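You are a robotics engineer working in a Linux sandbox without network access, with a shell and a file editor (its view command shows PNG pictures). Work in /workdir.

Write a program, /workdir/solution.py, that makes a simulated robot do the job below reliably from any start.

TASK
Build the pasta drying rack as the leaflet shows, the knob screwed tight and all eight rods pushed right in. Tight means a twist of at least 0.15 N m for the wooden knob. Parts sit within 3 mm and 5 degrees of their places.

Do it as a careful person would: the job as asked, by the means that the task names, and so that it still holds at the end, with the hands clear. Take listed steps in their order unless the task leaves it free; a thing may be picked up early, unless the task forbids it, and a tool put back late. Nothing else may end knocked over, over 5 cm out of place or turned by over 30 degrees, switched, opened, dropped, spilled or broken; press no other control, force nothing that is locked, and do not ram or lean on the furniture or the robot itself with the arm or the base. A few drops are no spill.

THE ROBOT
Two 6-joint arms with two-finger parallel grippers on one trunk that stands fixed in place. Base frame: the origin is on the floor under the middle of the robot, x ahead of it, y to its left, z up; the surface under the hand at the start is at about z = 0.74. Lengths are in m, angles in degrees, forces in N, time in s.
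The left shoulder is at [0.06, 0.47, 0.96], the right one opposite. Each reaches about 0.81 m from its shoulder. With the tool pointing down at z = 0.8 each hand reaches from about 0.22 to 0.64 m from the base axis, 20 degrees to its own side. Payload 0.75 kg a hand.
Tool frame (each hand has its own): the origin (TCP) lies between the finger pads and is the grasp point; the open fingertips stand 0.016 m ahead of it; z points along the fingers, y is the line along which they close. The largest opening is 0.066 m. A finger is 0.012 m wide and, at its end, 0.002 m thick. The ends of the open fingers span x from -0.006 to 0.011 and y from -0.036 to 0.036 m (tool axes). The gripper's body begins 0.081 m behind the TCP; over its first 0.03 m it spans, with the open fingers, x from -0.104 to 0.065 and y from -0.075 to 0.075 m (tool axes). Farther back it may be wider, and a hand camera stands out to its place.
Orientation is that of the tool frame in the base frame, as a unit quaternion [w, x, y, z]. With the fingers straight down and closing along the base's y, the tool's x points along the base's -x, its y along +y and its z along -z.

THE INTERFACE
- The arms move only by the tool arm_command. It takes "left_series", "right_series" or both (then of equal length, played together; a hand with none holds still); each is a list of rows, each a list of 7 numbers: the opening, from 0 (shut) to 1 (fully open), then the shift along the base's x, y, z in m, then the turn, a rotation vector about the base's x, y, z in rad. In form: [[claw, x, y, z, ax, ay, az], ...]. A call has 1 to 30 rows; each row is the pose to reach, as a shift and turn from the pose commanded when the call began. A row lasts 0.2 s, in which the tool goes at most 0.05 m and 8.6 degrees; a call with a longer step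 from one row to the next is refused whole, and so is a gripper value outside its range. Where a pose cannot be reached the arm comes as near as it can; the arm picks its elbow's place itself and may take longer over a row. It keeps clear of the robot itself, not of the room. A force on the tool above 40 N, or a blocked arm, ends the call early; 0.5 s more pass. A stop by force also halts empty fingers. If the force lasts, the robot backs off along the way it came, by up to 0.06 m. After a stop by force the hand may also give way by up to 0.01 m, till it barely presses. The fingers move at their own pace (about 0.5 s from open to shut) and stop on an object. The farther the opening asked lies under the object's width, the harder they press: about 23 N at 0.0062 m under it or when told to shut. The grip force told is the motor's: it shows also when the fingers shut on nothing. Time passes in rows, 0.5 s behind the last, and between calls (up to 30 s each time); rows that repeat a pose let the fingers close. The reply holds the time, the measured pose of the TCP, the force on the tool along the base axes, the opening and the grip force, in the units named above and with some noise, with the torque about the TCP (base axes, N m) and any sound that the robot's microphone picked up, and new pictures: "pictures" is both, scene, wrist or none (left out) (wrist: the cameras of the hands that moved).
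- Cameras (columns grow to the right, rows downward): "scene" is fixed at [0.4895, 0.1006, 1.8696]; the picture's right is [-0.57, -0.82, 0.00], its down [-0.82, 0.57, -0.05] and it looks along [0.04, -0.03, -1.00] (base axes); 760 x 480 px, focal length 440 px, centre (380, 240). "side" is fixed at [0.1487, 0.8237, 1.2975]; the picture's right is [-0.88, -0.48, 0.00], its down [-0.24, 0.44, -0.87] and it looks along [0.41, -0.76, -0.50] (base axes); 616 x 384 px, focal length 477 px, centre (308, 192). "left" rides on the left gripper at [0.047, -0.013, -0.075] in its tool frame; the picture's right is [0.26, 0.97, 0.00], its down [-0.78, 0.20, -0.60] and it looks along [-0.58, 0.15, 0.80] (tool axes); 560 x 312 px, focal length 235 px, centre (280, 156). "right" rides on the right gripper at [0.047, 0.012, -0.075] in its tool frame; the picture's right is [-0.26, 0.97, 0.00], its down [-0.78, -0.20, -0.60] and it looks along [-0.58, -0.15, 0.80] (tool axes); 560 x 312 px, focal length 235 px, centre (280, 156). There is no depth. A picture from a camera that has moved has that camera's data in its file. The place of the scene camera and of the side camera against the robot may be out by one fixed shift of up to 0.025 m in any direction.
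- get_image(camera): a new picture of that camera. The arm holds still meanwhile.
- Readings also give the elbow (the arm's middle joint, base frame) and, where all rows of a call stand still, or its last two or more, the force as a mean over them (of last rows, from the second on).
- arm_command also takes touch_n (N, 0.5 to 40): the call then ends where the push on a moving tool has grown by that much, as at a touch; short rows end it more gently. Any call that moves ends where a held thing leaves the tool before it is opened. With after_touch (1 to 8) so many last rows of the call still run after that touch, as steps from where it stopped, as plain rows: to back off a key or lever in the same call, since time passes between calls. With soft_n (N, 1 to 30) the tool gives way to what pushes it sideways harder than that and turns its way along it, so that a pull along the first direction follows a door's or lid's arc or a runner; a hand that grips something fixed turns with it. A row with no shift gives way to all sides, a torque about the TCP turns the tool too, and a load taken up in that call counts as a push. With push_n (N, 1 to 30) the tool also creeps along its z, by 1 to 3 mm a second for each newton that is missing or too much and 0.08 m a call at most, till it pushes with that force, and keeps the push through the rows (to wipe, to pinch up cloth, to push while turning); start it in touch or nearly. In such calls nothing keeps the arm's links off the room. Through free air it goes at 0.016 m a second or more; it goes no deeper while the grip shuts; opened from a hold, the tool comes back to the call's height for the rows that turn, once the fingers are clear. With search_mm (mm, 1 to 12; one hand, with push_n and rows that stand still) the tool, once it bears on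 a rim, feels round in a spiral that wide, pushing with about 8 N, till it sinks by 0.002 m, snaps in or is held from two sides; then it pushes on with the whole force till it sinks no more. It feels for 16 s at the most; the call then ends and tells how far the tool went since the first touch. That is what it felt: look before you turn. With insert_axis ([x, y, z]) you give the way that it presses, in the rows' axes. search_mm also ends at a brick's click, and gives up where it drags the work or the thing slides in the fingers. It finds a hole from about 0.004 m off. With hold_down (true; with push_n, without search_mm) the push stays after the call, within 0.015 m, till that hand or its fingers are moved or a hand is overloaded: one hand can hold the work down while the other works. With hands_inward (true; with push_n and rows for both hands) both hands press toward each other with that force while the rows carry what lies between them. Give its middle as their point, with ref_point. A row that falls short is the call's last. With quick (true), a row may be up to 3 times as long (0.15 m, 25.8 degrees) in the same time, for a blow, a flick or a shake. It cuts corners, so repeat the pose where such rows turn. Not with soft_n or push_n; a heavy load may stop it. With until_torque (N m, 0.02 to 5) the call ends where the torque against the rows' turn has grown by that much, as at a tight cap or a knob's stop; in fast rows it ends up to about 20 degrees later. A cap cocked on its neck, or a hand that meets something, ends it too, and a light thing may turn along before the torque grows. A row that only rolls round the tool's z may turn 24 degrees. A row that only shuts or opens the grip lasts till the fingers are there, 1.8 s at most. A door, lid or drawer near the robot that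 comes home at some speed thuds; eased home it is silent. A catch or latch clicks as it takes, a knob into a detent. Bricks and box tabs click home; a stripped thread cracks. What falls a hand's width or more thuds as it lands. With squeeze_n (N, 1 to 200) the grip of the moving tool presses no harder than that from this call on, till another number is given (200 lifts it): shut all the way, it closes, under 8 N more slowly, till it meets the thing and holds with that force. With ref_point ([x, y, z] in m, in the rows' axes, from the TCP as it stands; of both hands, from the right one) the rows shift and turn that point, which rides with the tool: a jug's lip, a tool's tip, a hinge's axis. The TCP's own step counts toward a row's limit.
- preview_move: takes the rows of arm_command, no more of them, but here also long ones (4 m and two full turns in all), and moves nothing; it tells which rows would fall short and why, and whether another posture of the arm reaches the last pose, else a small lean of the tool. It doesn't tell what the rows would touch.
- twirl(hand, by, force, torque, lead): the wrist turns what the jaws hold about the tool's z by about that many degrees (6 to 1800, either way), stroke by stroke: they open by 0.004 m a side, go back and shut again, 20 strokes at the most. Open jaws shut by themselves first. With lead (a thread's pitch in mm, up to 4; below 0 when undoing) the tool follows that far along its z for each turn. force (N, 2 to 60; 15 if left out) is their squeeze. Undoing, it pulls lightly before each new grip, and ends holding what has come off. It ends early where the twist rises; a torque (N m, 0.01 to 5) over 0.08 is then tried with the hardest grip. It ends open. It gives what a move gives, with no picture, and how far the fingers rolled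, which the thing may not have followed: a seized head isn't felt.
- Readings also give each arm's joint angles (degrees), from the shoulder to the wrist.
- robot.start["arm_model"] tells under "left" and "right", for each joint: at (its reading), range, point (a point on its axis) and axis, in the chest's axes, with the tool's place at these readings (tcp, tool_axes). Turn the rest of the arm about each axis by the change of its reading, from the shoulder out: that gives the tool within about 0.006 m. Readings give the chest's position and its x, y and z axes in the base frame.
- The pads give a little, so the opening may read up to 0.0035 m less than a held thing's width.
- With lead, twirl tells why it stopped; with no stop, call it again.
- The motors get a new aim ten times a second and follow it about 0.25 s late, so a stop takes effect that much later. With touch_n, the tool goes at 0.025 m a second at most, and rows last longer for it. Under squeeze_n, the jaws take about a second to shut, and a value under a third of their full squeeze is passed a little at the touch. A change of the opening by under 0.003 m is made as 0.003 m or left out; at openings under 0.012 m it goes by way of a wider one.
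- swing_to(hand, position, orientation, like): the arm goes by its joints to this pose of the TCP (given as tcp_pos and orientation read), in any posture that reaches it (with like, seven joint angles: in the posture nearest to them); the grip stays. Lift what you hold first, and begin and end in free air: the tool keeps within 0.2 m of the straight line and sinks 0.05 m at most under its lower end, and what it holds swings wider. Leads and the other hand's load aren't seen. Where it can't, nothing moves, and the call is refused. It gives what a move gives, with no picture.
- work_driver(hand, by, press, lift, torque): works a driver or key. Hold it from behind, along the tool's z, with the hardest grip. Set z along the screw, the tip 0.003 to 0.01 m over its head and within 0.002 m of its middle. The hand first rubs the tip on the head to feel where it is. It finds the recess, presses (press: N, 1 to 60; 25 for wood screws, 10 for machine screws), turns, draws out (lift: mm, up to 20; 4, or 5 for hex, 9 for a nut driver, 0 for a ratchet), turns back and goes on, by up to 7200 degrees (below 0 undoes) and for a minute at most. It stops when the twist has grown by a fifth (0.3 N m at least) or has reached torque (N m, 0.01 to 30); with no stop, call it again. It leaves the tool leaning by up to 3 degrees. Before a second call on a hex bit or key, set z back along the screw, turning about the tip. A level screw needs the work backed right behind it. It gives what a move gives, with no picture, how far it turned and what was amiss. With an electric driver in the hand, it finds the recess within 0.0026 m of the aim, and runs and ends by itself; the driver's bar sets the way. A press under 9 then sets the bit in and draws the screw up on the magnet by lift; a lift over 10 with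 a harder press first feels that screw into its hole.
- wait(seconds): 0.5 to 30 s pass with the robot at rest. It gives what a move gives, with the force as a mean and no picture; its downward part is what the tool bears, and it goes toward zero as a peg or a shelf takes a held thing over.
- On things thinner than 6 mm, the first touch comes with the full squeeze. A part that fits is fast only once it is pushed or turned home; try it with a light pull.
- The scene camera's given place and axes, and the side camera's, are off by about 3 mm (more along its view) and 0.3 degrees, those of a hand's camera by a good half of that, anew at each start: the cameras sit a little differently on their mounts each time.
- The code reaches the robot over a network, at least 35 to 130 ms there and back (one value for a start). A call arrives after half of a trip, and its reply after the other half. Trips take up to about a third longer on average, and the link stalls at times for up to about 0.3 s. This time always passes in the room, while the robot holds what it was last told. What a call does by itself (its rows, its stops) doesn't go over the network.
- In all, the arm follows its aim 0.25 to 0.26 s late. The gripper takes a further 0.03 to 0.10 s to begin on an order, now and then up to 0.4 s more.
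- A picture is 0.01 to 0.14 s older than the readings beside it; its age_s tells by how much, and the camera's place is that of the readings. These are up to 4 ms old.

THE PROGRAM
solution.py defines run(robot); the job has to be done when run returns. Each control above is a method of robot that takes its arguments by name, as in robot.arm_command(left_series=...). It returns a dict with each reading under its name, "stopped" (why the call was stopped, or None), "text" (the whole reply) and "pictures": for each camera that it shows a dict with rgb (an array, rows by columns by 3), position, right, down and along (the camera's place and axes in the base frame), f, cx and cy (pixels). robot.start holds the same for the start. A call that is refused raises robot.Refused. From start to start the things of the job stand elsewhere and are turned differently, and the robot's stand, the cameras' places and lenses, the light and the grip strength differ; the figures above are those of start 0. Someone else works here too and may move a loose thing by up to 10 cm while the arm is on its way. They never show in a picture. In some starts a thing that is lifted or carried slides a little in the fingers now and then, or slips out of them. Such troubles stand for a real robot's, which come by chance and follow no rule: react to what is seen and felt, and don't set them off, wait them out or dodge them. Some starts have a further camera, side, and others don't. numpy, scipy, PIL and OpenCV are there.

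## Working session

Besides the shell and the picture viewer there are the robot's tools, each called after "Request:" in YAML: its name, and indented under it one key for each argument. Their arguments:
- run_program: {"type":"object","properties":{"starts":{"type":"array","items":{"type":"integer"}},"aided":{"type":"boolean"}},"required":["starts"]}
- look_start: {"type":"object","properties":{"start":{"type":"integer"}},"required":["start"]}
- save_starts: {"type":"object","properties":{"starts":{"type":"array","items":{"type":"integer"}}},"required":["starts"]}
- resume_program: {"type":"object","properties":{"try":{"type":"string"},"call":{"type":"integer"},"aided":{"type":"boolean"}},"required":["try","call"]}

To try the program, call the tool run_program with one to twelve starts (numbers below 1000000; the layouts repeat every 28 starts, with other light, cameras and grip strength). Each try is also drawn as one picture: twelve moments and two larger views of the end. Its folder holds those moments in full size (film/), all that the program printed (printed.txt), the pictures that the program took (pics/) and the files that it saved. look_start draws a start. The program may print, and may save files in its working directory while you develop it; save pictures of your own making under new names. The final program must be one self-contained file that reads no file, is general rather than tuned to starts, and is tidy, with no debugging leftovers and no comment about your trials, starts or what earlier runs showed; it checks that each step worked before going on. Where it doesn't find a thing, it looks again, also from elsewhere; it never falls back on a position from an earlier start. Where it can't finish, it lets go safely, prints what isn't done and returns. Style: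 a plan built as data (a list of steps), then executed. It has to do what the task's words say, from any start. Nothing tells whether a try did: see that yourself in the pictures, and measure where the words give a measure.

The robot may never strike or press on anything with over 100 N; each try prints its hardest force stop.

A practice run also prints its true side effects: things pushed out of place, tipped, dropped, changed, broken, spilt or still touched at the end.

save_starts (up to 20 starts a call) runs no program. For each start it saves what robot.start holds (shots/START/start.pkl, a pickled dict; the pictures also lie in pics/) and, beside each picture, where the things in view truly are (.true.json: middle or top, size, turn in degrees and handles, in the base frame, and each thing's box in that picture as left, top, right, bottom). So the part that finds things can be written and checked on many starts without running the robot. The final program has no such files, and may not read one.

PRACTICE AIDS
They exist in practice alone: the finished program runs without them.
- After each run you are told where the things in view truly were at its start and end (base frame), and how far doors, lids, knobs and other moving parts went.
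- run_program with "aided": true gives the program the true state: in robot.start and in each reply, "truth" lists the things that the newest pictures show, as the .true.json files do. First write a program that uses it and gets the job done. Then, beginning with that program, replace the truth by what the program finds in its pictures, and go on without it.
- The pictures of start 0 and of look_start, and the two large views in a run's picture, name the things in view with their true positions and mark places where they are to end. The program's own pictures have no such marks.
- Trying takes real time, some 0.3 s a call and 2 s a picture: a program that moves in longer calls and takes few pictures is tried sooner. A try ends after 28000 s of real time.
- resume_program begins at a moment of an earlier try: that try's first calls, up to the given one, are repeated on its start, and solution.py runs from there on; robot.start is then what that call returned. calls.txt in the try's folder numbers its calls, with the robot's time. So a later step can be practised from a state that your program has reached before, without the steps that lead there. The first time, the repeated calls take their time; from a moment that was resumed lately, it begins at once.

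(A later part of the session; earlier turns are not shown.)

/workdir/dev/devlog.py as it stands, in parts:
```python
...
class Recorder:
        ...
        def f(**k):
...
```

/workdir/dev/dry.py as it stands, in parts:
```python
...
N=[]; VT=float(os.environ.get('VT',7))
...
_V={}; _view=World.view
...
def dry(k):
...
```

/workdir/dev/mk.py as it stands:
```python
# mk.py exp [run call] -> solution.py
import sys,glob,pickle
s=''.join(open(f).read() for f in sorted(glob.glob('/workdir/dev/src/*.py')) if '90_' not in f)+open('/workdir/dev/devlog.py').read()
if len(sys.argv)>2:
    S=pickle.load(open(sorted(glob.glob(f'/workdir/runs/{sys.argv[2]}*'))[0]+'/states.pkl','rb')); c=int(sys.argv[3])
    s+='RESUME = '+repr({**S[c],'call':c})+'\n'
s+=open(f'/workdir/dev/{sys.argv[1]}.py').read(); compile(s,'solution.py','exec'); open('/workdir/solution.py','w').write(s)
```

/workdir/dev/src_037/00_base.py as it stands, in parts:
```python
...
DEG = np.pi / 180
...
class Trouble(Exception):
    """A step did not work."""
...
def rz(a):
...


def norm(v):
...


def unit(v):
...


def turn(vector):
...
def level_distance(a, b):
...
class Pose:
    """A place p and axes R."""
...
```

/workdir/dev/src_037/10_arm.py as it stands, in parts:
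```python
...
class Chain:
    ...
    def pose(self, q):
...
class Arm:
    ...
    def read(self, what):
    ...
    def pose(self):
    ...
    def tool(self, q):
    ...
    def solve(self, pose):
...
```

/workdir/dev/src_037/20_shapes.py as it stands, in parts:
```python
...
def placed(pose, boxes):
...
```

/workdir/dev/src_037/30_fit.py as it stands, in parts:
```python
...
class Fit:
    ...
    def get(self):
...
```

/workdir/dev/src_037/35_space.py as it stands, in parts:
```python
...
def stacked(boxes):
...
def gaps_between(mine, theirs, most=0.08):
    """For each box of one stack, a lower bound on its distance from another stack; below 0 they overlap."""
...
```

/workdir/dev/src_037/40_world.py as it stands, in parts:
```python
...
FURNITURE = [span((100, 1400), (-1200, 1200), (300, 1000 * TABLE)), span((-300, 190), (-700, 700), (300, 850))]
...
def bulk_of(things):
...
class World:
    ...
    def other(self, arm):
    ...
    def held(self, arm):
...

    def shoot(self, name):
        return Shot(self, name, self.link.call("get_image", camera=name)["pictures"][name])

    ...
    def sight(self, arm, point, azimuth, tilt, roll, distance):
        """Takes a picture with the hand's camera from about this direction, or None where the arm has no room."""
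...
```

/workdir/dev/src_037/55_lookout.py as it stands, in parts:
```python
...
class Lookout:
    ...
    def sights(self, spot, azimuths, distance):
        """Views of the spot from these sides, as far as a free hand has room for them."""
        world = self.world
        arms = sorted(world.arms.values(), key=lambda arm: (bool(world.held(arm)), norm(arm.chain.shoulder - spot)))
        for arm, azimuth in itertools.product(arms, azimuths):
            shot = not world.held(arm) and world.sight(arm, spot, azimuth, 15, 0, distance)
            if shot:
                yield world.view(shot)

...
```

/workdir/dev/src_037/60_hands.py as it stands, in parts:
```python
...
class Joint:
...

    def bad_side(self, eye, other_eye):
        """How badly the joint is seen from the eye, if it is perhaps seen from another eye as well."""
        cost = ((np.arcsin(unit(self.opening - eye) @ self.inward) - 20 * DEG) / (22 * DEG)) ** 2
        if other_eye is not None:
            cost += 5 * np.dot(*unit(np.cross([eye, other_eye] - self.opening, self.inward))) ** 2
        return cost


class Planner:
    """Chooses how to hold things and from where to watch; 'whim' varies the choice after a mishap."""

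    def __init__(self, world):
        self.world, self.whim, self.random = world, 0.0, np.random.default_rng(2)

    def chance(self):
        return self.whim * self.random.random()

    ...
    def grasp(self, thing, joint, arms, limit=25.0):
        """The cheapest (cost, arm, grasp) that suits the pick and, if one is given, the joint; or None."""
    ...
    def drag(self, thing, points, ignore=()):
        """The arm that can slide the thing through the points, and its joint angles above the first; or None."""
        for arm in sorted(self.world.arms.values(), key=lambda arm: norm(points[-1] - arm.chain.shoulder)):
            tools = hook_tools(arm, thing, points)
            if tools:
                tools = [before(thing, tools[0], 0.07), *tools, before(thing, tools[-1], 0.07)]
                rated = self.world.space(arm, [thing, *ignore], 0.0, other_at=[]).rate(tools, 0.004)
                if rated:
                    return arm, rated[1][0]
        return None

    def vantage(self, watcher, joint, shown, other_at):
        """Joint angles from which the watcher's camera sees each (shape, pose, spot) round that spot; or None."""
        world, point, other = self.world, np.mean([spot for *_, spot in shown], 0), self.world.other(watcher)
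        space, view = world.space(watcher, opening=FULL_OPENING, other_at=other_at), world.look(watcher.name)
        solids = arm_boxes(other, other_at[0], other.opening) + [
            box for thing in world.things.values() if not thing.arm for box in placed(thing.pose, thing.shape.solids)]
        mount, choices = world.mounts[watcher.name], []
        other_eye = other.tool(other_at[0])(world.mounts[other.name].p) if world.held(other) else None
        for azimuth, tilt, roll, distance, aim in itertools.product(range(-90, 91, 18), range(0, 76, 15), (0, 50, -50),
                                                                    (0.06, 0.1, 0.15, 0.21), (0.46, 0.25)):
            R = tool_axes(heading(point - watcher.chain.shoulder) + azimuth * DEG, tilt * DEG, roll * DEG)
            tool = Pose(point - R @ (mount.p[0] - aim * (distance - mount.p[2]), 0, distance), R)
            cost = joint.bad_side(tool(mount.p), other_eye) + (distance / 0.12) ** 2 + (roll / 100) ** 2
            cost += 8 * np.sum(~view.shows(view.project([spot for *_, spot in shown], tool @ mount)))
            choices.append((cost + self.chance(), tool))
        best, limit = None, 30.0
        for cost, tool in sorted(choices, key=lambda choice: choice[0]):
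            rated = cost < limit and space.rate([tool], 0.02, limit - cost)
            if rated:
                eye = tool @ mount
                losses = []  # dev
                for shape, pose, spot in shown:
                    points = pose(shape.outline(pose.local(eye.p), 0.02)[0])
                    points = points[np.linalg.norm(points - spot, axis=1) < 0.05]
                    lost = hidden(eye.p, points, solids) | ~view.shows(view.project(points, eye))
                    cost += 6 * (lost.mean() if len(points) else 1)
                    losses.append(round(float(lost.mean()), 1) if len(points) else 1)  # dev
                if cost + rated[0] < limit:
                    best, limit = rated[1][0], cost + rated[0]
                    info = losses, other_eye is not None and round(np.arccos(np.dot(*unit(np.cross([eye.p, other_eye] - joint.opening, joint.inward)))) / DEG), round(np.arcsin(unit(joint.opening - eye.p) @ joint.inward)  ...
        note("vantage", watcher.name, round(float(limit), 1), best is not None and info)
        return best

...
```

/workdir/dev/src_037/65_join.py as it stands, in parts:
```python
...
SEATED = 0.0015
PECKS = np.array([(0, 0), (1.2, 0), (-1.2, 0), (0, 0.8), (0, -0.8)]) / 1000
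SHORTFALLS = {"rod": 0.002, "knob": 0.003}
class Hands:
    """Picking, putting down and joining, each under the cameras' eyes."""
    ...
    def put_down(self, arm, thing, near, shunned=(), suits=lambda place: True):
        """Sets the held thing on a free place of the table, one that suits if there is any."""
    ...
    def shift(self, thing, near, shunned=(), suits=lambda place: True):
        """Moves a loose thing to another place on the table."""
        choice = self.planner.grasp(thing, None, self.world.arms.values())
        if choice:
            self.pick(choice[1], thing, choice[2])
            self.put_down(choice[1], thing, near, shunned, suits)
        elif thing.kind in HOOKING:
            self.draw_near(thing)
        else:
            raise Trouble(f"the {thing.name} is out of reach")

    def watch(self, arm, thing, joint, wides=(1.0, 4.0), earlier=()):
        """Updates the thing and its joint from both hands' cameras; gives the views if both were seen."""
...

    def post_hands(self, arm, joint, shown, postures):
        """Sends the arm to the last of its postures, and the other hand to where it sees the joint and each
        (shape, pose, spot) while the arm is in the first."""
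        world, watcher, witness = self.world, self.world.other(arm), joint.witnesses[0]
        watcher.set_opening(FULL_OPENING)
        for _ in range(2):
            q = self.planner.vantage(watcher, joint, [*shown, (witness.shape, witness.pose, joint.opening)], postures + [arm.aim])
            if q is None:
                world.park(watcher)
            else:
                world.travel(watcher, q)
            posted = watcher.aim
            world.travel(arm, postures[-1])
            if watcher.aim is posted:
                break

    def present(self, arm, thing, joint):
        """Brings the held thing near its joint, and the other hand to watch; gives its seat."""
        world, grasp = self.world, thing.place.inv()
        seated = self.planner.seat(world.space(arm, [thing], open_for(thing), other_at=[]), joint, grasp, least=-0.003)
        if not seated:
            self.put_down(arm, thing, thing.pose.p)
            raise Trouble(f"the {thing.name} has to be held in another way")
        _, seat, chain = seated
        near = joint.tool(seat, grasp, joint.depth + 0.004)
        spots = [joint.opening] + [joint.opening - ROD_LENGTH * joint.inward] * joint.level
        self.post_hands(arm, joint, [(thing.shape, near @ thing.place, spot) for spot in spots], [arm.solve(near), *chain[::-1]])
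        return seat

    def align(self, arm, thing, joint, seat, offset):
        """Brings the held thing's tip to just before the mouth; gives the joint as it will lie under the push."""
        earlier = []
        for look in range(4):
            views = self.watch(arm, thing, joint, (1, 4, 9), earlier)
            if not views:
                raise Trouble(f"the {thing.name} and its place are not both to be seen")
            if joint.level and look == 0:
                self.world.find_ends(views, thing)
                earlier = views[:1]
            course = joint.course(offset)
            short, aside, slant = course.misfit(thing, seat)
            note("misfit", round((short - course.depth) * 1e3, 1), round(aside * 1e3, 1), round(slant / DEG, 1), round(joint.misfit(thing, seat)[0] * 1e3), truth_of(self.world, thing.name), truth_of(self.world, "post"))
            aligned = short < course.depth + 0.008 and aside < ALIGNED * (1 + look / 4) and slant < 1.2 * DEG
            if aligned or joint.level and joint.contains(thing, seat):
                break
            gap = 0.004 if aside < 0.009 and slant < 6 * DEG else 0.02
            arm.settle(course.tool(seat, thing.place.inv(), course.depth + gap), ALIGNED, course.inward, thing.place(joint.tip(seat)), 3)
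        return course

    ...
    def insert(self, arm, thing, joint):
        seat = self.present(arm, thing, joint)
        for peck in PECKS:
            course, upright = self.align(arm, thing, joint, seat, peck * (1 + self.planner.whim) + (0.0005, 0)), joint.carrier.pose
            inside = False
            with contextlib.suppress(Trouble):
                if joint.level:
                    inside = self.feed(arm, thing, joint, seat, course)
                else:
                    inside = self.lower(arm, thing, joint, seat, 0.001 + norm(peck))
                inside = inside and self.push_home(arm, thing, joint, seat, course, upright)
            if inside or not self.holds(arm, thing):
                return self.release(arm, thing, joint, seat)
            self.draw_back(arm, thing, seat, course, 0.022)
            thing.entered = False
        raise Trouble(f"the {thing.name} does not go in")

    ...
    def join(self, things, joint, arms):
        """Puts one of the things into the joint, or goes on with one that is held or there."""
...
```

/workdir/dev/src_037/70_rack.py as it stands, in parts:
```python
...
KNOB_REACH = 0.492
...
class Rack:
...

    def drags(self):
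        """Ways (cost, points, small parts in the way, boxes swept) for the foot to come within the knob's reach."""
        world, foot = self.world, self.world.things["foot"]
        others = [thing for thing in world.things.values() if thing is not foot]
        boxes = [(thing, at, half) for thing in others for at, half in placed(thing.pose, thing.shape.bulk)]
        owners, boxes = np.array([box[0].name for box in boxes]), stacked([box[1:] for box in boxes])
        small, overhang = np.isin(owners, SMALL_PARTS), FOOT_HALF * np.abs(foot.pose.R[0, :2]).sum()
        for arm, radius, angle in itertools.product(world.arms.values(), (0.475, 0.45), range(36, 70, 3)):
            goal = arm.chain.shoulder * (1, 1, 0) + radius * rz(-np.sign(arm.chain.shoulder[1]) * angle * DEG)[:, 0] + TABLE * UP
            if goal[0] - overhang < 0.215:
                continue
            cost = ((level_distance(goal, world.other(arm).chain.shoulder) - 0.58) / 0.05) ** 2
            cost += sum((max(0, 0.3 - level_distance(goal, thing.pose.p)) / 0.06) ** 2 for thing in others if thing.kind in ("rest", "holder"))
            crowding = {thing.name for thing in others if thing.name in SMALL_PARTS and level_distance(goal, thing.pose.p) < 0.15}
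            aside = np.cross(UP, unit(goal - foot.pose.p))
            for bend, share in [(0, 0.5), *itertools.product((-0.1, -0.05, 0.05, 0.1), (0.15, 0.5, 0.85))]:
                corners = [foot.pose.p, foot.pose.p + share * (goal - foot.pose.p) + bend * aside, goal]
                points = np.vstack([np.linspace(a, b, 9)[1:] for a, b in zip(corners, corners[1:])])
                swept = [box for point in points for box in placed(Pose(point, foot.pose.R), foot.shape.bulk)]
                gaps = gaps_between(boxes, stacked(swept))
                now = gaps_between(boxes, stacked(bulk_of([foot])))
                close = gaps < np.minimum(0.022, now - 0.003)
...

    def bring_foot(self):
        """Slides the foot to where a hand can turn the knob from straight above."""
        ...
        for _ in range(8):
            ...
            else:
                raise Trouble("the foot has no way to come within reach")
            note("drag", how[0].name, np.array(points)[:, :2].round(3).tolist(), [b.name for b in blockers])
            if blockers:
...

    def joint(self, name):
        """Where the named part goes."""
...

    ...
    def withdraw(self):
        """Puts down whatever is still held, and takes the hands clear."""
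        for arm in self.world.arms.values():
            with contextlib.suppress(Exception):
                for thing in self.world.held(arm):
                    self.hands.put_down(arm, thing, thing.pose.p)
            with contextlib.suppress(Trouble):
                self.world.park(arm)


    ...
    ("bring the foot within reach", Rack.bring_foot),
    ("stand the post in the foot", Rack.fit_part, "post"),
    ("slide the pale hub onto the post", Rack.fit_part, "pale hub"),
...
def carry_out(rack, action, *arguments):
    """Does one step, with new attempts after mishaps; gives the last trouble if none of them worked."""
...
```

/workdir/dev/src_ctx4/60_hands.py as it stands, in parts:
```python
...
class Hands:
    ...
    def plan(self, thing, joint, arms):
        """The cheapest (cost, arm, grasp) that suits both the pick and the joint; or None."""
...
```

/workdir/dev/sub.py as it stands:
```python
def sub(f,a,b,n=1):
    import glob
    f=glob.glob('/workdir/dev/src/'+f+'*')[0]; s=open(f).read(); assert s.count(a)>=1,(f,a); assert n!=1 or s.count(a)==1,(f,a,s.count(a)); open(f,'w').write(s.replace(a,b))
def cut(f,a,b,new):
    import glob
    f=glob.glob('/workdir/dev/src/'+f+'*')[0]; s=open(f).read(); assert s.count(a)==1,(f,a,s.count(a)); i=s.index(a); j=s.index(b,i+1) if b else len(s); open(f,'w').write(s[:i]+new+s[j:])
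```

```bash
cd /workdir/dev; cat > /tmp/e7.py <<'EOF'
from sub import *
cut('60', '    def bad_side(self, eye, other_eye):', 'class Planner:', '''    def bad_side(self, eye, other_eye, former_eye):
        """How badly the joint is seen from the eye, if it is perhaps seen from another and was from a former one."""
        cost = ((np.arcsin(unit(self.opening - eye) @ self.inward) - 20 * DEG) / (22 * DEG)) ** 2
        for second, weight, power in ((other_eye, 5, 2), (former_eye, 12, 4)):
            if second is not None:
                cost += weight * np.dot(*unit(np.cross([eye, second] - self.opening, self.inward))) ** power
        return cost


''')
sub('60', 'def vantage(self, watcher, joint, shown, other_at):', 'def vantage(self, watcher, joint, shown, other_at, former_eye):')
sub('60', 'joint.bad_side(tool(mount.p), other_eye)', 'joint.bad_side(tool(mount.p), other_eye, former_eye)')
sub('60', '''round(rated[0], 1)  # dev''', '''round(rated[0], 1), former_eye is not None and round(np.arccos(np.dot(*unit(np.cross([eye.p, former_eye] - joint.opening, joint.inward)))) / DEG)  # dev''')
sub('65', 'def post_hands(self, arm, joint, shown, postures):', 'def post_hands(self, arm, joint, shown, postures, former_eye=None):')
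sub('65', '''        for _ in range(2):
            q = self.planner.vantage(watcher, joint, [*shown, (witness.shape, witness.pose, joint.opening)], postures + [arm.aim])
''', '''        shown = [*shown, (witness.shape, witness.pose, joint.opening)]
        for _ in range(2):
            q = self.planner.vantage(watcher, joint, shown, postures + [arm.aim], former_eye)
''')
sub('65', 'def present(self, arm, thing, joint):', 'def present(self, arm, thing, joint, former_eye=None):')
sub('65', '''        self.post_hands(arm, joint, [(thing.shape, near @ thing.place, spot) for spot in spots], [arm.solve(near), *chain[::-1]])
''', '''        shown = [(thing.shape, near @ thing.place, spot) for spot in spots]
        self.post_hands(arm, joint, shown, [arm.solve(near), *chain[::-1]], former_eye)
''')
sub('65', '''    def align(self, arm, thing, joint, seat, offset):''', '''    def align(self, arm, thing, joint, seat, offset, earlier):''')
sub('65', '''        earlier = []
        for look in range(4):''', '''        for look in range(4):''')
sub('65', '''                earlier = views[:1]
''', '''                earlier = earlier + views[:1]
''')
sub('65', '''        seat = self.present(arm, thing, joint)
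        for peck in PECKS:
            course, upright = self.align(arm, thing, joint, seat, peck * (1 + self.planner.whim) + (0.0005, 0)), joint.carrier.pose
            inside = False
''', '''        """Puts the held thing in; the post, and whatever does not go in at once, is watched from two sides in turn."""
        seat, earlier = self.present(arm, thing, joint), []
        for peck in PECKS:
            if peck.any() or thing.kind == "post":
                earlier = [self.world.look(self.world.other(arm).name)]
                seat = self.present(arm, thing, joint, earlier[0].camera.p)
            course = self.align(arm, thing, joint, seat, peck * (1 + self.planner.whim) + (0.0005, 0), earlier)
            upright, inside = joint.carrier.pose, False
''')
sub('65', '''PECKS = np.array([(0, 0), (1.2, 0), (-1.2, 0), (0, 0.8), (0, -0.8)]) / 1000''', '''PECKS = np.array([(0, 0), (0.5, 0), (-1.2, 0), (0.8, 0.8), (0.8, -0.8)]) / 1000''')
# free arms
sub('40', '''    def shoot(self, name):''', '''    def free_arms(self):
        return [arm for arm in self.arms.values() if not self.held(arm)]

    def shoot(self, name):''')
sub('60', '''        for arm in sorted(self.world.arms.values(), key=lambda arm: norm(points[-1] - arm.chain.shoulder)):''', '''        for arm in sorted(self.world.free_arms(), key=lambda arm: norm(points[-1] - arm.chain.shoulder)):''')
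sub('65', '''        choice = self.planner.grasp(thing, None, self.world.arms.values())''', '''        choice = self.planner.grasp(thing, None, self.world.free_arms())''')
sub('55', '''        arms = sorted(world.arms.values(), key=lambda arm: (bool(world.held(arm)), norm(arm.chain.shoulder - spot)))
        for arm, azimuth in itertools.product(arms, azimuths):
            shot = not world.held(arm) and world.sight(arm, spot, azimuth, 15, 0, distance)
''', '''        arms = sorted(world.free_arms(), key=lambda arm: norm(arm.chain.shoulder - spot))
        for arm, azimuth in itertools.product(arms, azimuths):
            shot = world.sight(arm, spot, azimuth, 15, 0, distance)
''')
sub('70', '''    def joint(self, name):''', '''    def stand_post(self):
        """Stands the post in the foot, after bringing that within reach again if it has been moved."""
        if self.world.things["post"].seat is None:
            self.bring_foot()
        self.hands.join([self.world.things["post"]], self.joint("post"), self.world.arms.values())

    def joint(self, name):''')
sub('70', '''Rack.fit_part, "post"),''', '''Rack.stand_post),''')
sub('70', '''            else:
                raise Trouble("the foot has no way to come within reach")''', '''            else:
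                self.empty_hands()
                raise Trouble("the foot has no way to come within reach")''')
sub('70', '''    def drags(self):''', '''    def empty_hands(self):
        for thing in self.world.things.values():
            if thing.arm:
                self.hands.put_down(thing.arm, thing, thing.pose.p)

    def drags(self):''')
sub('70', '''        for arm in self.world.arms.values():
            with contextlib.suppress(Exception):
                for thing in self.world.held(arm):
                    self.hands.put_down(arm, thing, thing.pose.p)
            with''', '''        with contextlib.suppress(Exception):
            self.empty_hands()
        for arm in self.world.arms.values():
            with''')
sub('70', '''        others = [thing for thing in world.things.values() if thing is not foot]''', '''        others = [thing for thing in world.things.values() if thing is not foot and not thing.arm]''')
EOF
PYTHONPATH=. python3 /tmp/e7.py; cat dry.py; cat dry2.py | head -40
```

```text
# dry.py a b : whole plan with an ideal robot and perfect perception
exec(open('/workdir/dev/load.py').read())
import types
VERB=len(sys.argv)>3
N=[]; VT=float(os.environ.get('VT',7))
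def note(*a):
    N.append(a)
    if VERB and a[0] not in('settle','misfit','enter','pushed','turn','closed','shortfall','dragged','inspect','entered'): print('   ',*a)
def keep_fit(*a): pass
def checkpoint(*a): pass
def servo_log(*a): pass
def truth_of(*a): return None
Chain.slack=lambda s,q:(np.zeros(6),np.zeros(6))
STIFFNESS=np.full(6,1e9)
class Fake:
    class Refused(Exception): pass
    def __init__(s,st):
        s.start=dict(st); s.r=dict(st); s.t=0; s.calls=0; s.pics=0; s.turned=0
        s.ch={h:Chain(st,h) for h in HANDS}; s.q={h:np.array(st[h+'_joint angles'])[MOVING_JOINTS]*DEG for h in HANDS}; s.g={h:1. for h in HANDS}
    def reply(s,dt):
        s.t+=dt+.6; s.calls+=1; r={'stopped':None,'time_s':s.t}
        for h in HANDS:
            r[h+'_joint angles']=np.insert(s.q[h]/DEG,2,0); r[h+'_tcp_pos']=s.ch[h].pose(s.q[h]).p
            r[h+'_moment']=[0,0,.3 if s.turned>7*2*np.pi else 0]
        return r
    def arm_command(s,**k):
        h=[h for h in HANDS if h+'_series' in k][0]; rows=np.array(k[h+'_series']); P=s.ch[h].pose(s.q[h]); q0=s.q[h]
        for row in rows:
            q=s.ch[h].posture(Pose(P.p+row[1:4],turn(row[4:])@P.R))
            if q is None or np.abs(q-s.q[h]).max()>1: print('BAD ROW',h,s.q[h]/DEG,q); q=s.q[h] if q is None else q
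            s.q[h]=q
        if s.g[h]==0 and np.abs(q0-s.q[h])[:5].max()<.01 and s.W.things['knob'].carrier is s.W.things['post']: s.turned+=abs(q0[5]-s.q[h][5])
        r=s.reply(.2*len(rows))
        if rows[-1,0]!=s.g[h]:
            s.g[h]=rows[-1,0]; r[h+'_opening']=s.g[h]*.066
            if s.g[h]==0:
                p=s.ch[h].pose(s.q[h])((0,0,.008)); t=min((t for t in s.W.things.values() if t.kind in WIDTHS),key=lambda t:min(norm(t.pose((0,0,z))-p) for z in GRIP_POINTS[t.kind]))
                r[h+'_opening']=WIDTHS[t.kind]-.001 if min(norm(t.pose((0,0,z))-p) for z in GRIP_POINTS[t.kind])<.025 else 0
        return r
    def swing_to(s,hand,position,orientation,like):
        s.q[hand]=np.array(like)[MOVING_JOINTS]*DEG; return s.reply(1.5)
def shoot(s,n): s.link.robot.pics+=1; return types.SimpleNamespace(name=n)
_V={}; _view=World.view
def fview(s,shot):
    if shot.name not in HANDS: return shot
    if shot.name not in _V:
        v=View(s.link.robot.start['pictures'][shot.name],s.mounts[shot.name]); v.mask_fingers(Pose(),FULL_OPENING); v.name=shot.name; _V[shot.name]=v
    return _V[shot.name]
World.find_ends=lambda *a:0; World.shoot=shoot; World.view=fview; World.gauge=lambda s,v,r:len(v)>2 or len(N)%3>0
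Joint.beyond=lambda s,c:0.
def locate(s,views,things,wide=1):
    return types.SimpleNamespace(sightings=[],match={t.name:1 for t in things},seen={t.name:99 for t in things},places={t:t.seat if t.name=='knob' and t.seat and not t.arm else t.place for t in things})
World.locate=locate; Lookout.review=lambda s:None
def dry(k):
    st=pickle.load(open(f'/workdir/shots/{k}/start.pkl','rb')); F=Fake(st); W=World(Link(F)); F.W=W
    TT={}
    for f in glob.glob(f'/workdir/shots/{k}/pics/*.true.json'):
        for t in json.load(open(f))['things']: TT[t['name'],tuple(t['centre'])]=t
    T=truth_things([t for t in TT.values() if t['name']!='leaflet'])
    def survey(s):
        W.things={n:Thing(n,P) for n,P in T.items() if n in SHAPES or n[:3] in('rod','res')}
        v=View(st['pictures']['scene'],W.overhead); W.things['leaflet']=Thing('leaflet',Search(v,'leaflet').best()[1])
        for a in W.arms.values(): a.rest(); W.park(a)
    Lookout.survey=survey; N.clear(); t0=time.process_time()
    if len(T)<17: print(k,'only',sorted(T)); return
    try: build(Rack(W),PLAN)
    except Exception: print(traceback.format_exc()[-900:])
    print(k,'cpu',round(time.process_time()-t0),'sim',round(F.t),'calls',F.calls,'pics',F.pics,'foot',W.things['foot'].pose.p[:2],[a[3] for a in N if a[0]=='drag'],[a[1] for a in N if a[0]=='shift'],'fetch',[a[1:3] for a in N if a[0]=='fetch' and a[2]>3],'vant',' '.join(str((a[2],*a[3])).replace(' ','').replace('0.','.').replace('np.float64','') for a in N if a[0]=='vantage' and (not a[3] or a[3][1]) and a[2]>VT),set(str(a[1]) for a in N if a[0]=='TROUBLE'),flush=True)
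if __name__=='__main__':
  for k in (range(int(sys.argv[1]),int(sys.argv[2])) if ',' not in sys.argv[1] else eval(sys.argv[1])): dry(k)
# dry2.py a b : tumbled parts with an ideal robot
import sys; A=sys.argv[1:]; sys.argv=sys.argv[:1]; __name__='x'
exec(open('/workdir/dev/dry.py').read())
Lookout.scrutinise=lambda s,t:True
_build=build; R=np.random.default_rng(int(A[0]))
def tumble(W,name,T):
    t=W.things[name]; others=stacked(bulk_of(o for o in W.things.values() if o is not t))
    rs=restings(name); rs=rs[1:] or rs
    while True:
        c=T.p*(1,1,0)+TABLE*UP+R.normal(size=3)*(.04,.04,0)-(.02,0,0)
        r=rs[R.integers(len(rs))]; P=Pose(c,rz(R.uniform(0,7)))@r
        if name=='post': P=P@Pose((0,0,.06))
        if gaps_between(stacked(placed(P,t.shape.bulk)),others).min()>0.002: break
    t.carrier,t.place,t.tumbled=None,P,True
    return round(P.lean/DEG),round(min(level_distance(P((0,0,GRIP_POINTS[name][0])),a.chain.shoulder) for a in W.arms.values()),3),round(gaps_between(stacked(placed(P,t.shape.bulk)),others).min(),3)
def build(rack,plan):
    W=rack.world
    for title,*step in plan[:7]:
        name=step[-1]
        if name in ('spacer','knob'):
            info=tumble(W,name,W.things[name].pose); N.clear(); t0=time.process_time()
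            tr=carry_out(rack,*step)
            print('  ',name,info,[(a[3]) for a in N if a[0]=='put down'],[a[2] for a in N if a[0]=='fetch'],set(str(a[1]) for a in N if a[0]=='TROUBLE'),'FAIL' if tr else 'ok',round(time.process_time()-t0),flush=True)
            if tr:
                t=W.things[name]; J=rack.joint(name); t.carrier,t.place,t.seat=J.carrier,J.seats[0],J.seats[0]
        else: carry_out(rack,*step)
    N.clear()
ATTEMPTS=4
for k in range(int(A[0]),int(A[1])): dry(k)
```

```bash
cd /workdir/dev; cat > /tmp/e8.py <<'EOF'
from sub import *
sub('65', '''        for look in range(4):
            views = self.watch(arm, thing, joint, (1, 4, 9), earlier)
            if not views:
                raise Trouble(f"the {thing.name} and its place are not both to be seen")
''', '''        for look in range(4):
            was = joint.opening
            views = self.watch(arm, thing, joint, (1, 4, 9), earlier)
            if not views:
                raise Trouble(f"the {thing.name} and its place are not both to be seen")
            if not joint.level and level_distance(was, joint.opening) > 0.02:
                raise Trouble(f"the {joint.carrier.name} has been moved")
''')
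EOF
PYTHONPATH=. python3 /tmp/e8.py
python3 - <<'EOF'
s=open('dry.py').read()
s=s.replace("    return _V[shot.name]\n","    v=copy.copy(_V[shot.name]); v.camera=s.arms[shot.name].pose@s.mounts[shot.name]; return v\n")
open('dry.py','w').write(s)
EOF
cat > dry3.py <<'EOF'
# dry3.py a b : the foot is moved while the post is carried
import sys; A=sys.argv[1:]; sys.argv=sys.argv[:1]; __name__='x'
exec(open('/workdir/dev/dry.py').read())
R=np.random.default_rng(int(A[0])); _align=Hands.align; ST={}
def align(s,arm,thing,*a):
    if thing.kind=='post' and not ST.get('done'):
        ST['done']=1; W=s.world; f=W.things['foot']; others=stacked(FURNITURE[1:]+bulk_of(o for o in W.things.values() if o is not f and not o.arm))
        for _ in range(200):
            P=Pose(f.pose.p+R.uniform(.05,.1)*rz(R.uniform(0,7))[:,0],rz(R.normal()*.2)@f.pose.R)
            d=min(level_distance(P.p,x.chain.shoulder) for x in W.arms.values())
            if gaps_between(stacked(placed(P,f.shape.bulk)),others).min()>.003 and (d>KNOB_REACH or R.random()<.3): break
        f.place=P; ST['info']=(P.p[:2].round(2),round(d,3),arm.name); N.clear(); raise Trouble('moved')
    return _align(s,arm,thing,*a)
Hands.align=align
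def build(rack,plan):
    ST.clear()
    for title,*step in plan[:8]:
        tr=carry_out(rack,*step)
        if 'post in' in title or tr: print('  ',title[:14],ST.get('info'),[(a[1],a[3]) for a in N if a[0]=='drag'],[a[1] for a in N if a[0]=='put down'],set(str(a[1]) for a in N if a[0]=='TROUBLE')-{'moved'},'FAIL' if tr else 'ok',[(a[2],a[3][1],a[3][-1]) for a in N if a[0]=='vantage' and a[3]],flush=True)
        if tr: break
    N.clear()
ATTEMPTS=4
for k in range(int(A[0]),int(A[1])): dry(k)
EOF
cd ..; export OMP_NUM_THREADS=1; (python3 dev/dry3.py 0 14 > /tmp/d1.txt 2>&1 &  python3 dev/dry3.py 14 28 > /tmp/d2.txt 2>&1; wait); cat /tmp/d1.txt /tmp/d2.txt | grep -v '^[0-9]* cpu' | sed 's/np.float64//g; s/array//; s/stand the post//' | cut -c1-190
```

```text
    (([0.29, 0.15]), 0.396, 'left') [] [] set() ok [(2.1, 118, False), (6.8, 135, 107)]
    (([0.39, 0.07]), 0.518, 'left') [('right', [])] [] set() ok [(3.6, 133, False), (4.9, 116, 111)]
    (([0.31, 0.04]), 0.493, 'left') [('right', [])] [] set() ok [(2.3, 121, False), (5.5, 113, 126)]
    (([ 0.3 , -0.02]), 0.511, 'left') [('right', [])] [] set() ok [(1.0, 110, False), (6.8, 166, 55)]
    (([ 0.35, -0.03]), 0.526, 'left') [('right', [])] [] set() ok [(1.8, 114, False), (6.7, 172, 74)]
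    (([0.31, 0.01]), 0.522, 'left') [('right', [])] [] set() ok [(1.2, 112, False), (7.5, 136, 112)]
    (([ 0.47, -0.05]), 0.582, 'left') [('right', [])] [] set() ok [(2.6, 133, False), (2.3, 64, 73)]
    (([ 0.33, -0.01]), 0.532, 'left') [('right', [])] [] set() ok [(2.1, 125, False), (5.2, 128, 107)]
    (([0.34, 0.02]), 0.53, 'left') [('right', [])] [] set() ok [(0.9, 83, False), (5.7, 151, 68)]
    (([0.39, 0.07]), 0.519, 'left') [('right', [])] [] set() ok [(1.4, 99, False), (7.9, 139, 40)]
    (([0.36, 0.05]), 0.516, 'left') [('right', [])] [] set() ok [(2.5, 128, False), (4.9, 107, 125)]
    (([0.4 , 0.11]), 0.495, 'left') [('right', [])] [] set() ok [(1.1, 98, False), (7.2, 159, 61)]
    (([0.39, 0.12]), 0.478, 'left') [] [] set() ok [(1.5, 104, False), (6.0, 141, 115)]
    (([0.38, 0.18]), 0.435, 'left') [] [] set() ok [(4.3, 123, False), (5.8, 144, 93)]
    (([ 0.32, -0.  ]), 0.532, 'left') [('right', [])] [] set() ok [(1.6, 112, False), (7.0, 141, 107)]
    (([ 0.31, -0.13]), 0.42, 'left') [] [] set() ok [(3.9, 139, False), (5.2, 114, 107)]
    (([0.37, 0.06]), 0.518, 'left') [('right', [])] [] set() ok [(2.6, 128, False), (5.4, 106, 126)]
    (([0.32, 0.  ]), 0.535, 'left') [('right', [])] [] set() ok [(1.8, 112, False), (6.5, 171, 59)]
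    (([0.38, 0.06]), 0.516, 'left') [('right', [])] [] set() ok [(2.6, 131, False), (5.5, 61, 70)]
    (([ 0.37, -0.06]), 0.512, 'left') [('right', [])] [] set() ok [(4.1, 107, False), (4.4, 142, 111)]
    (([0.33, 0.02]), 0.523, 'left') [('right', [])] [] set() ok [(1.5, 106, False), (2.0, 105, 59)]
    (([ 0.38, -0.02]), 0.556, 'left') [('right', [])] [] set() ok [(2.7, 129, False), (2.3, 87, 54)]
    (([ 0.39, -0.05]), 0.533, 'left') [('right', [])] [] set() ok [(1.0, 102, False), (6.0, 158, 55)]
    (([0.36, 0.03]), 0.528, 'left') [('right', [])] [] set() ok [(4.5, 94, False), (0.9, 87, 89)]
    (([ 0.38, -0.05]), 0.525, 'left') [('right', [])] [] set() ok [(0.9, 96, False), (6.2, 150, 54)]
    (([0.35, 0.02]), 0.533, 'left') [('right', [])] [] set() ok [(1.9, 114, False), (6.1, 120, 126)]
    (([ 0.37, -0.11]), 0.474, 'left') [] [] set() ok [(3.0, 100, False), (4.6, 135, 126)]
    (([0.37, 0.08]), 0.496, 'left') [('right', [])] [] set() ok [(1.7, 95, False), (9.5, 46, 39)]
```

```bash
cd /workdir; export OMP_NUM_THREADS=1; (python3 dev/dry.py 0 4 > /tmp/d1.txt 2>&1 &  python3 dev/dry.py 18 22 > /tmp/d2.txt 2>&1; wait); cat /tmp/d1.txt /tmp/d2.txt | cut -c1-60 | paste - -; cp -r dev/src dev/src_038; python3 dev/mk.py full
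```

```text
The rack is built.	0 cpu 22 sim 977 calls 388 pics 238 foot [0.32 0.07] [[]] ['
The rack is built.	1 cpu 23 sim 957 calls 375 pics 235 foot [0.3  0.06] [[]] []
The rack is built.	2 cpu 23 sim 888 calls 354 pics 232 foot [0.38 0.1 ] [] [] f
The rack is built.	3 cpu 26 sim 982 calls 387 pics 239 foot [ 0.34 -0.09] [['sp
The rack is built.	18 cpu 24 sim 968 calls 388 pics 238 foot [0.32 0.07] [[]] [
The rack is built.	19 cpu 25 sim 964 calls 379 pics 235 foot [ 0.32 -0.07] [[]]
The rack is built.	20 cpu 24 sim 1002 calls 390 pics 239 foot [0.34 0.09] [['pa
The rack is built.	21 cpu 24 sim 956 calls 377 pics 235 foot [ 0.32 -0.07] [[]]
```

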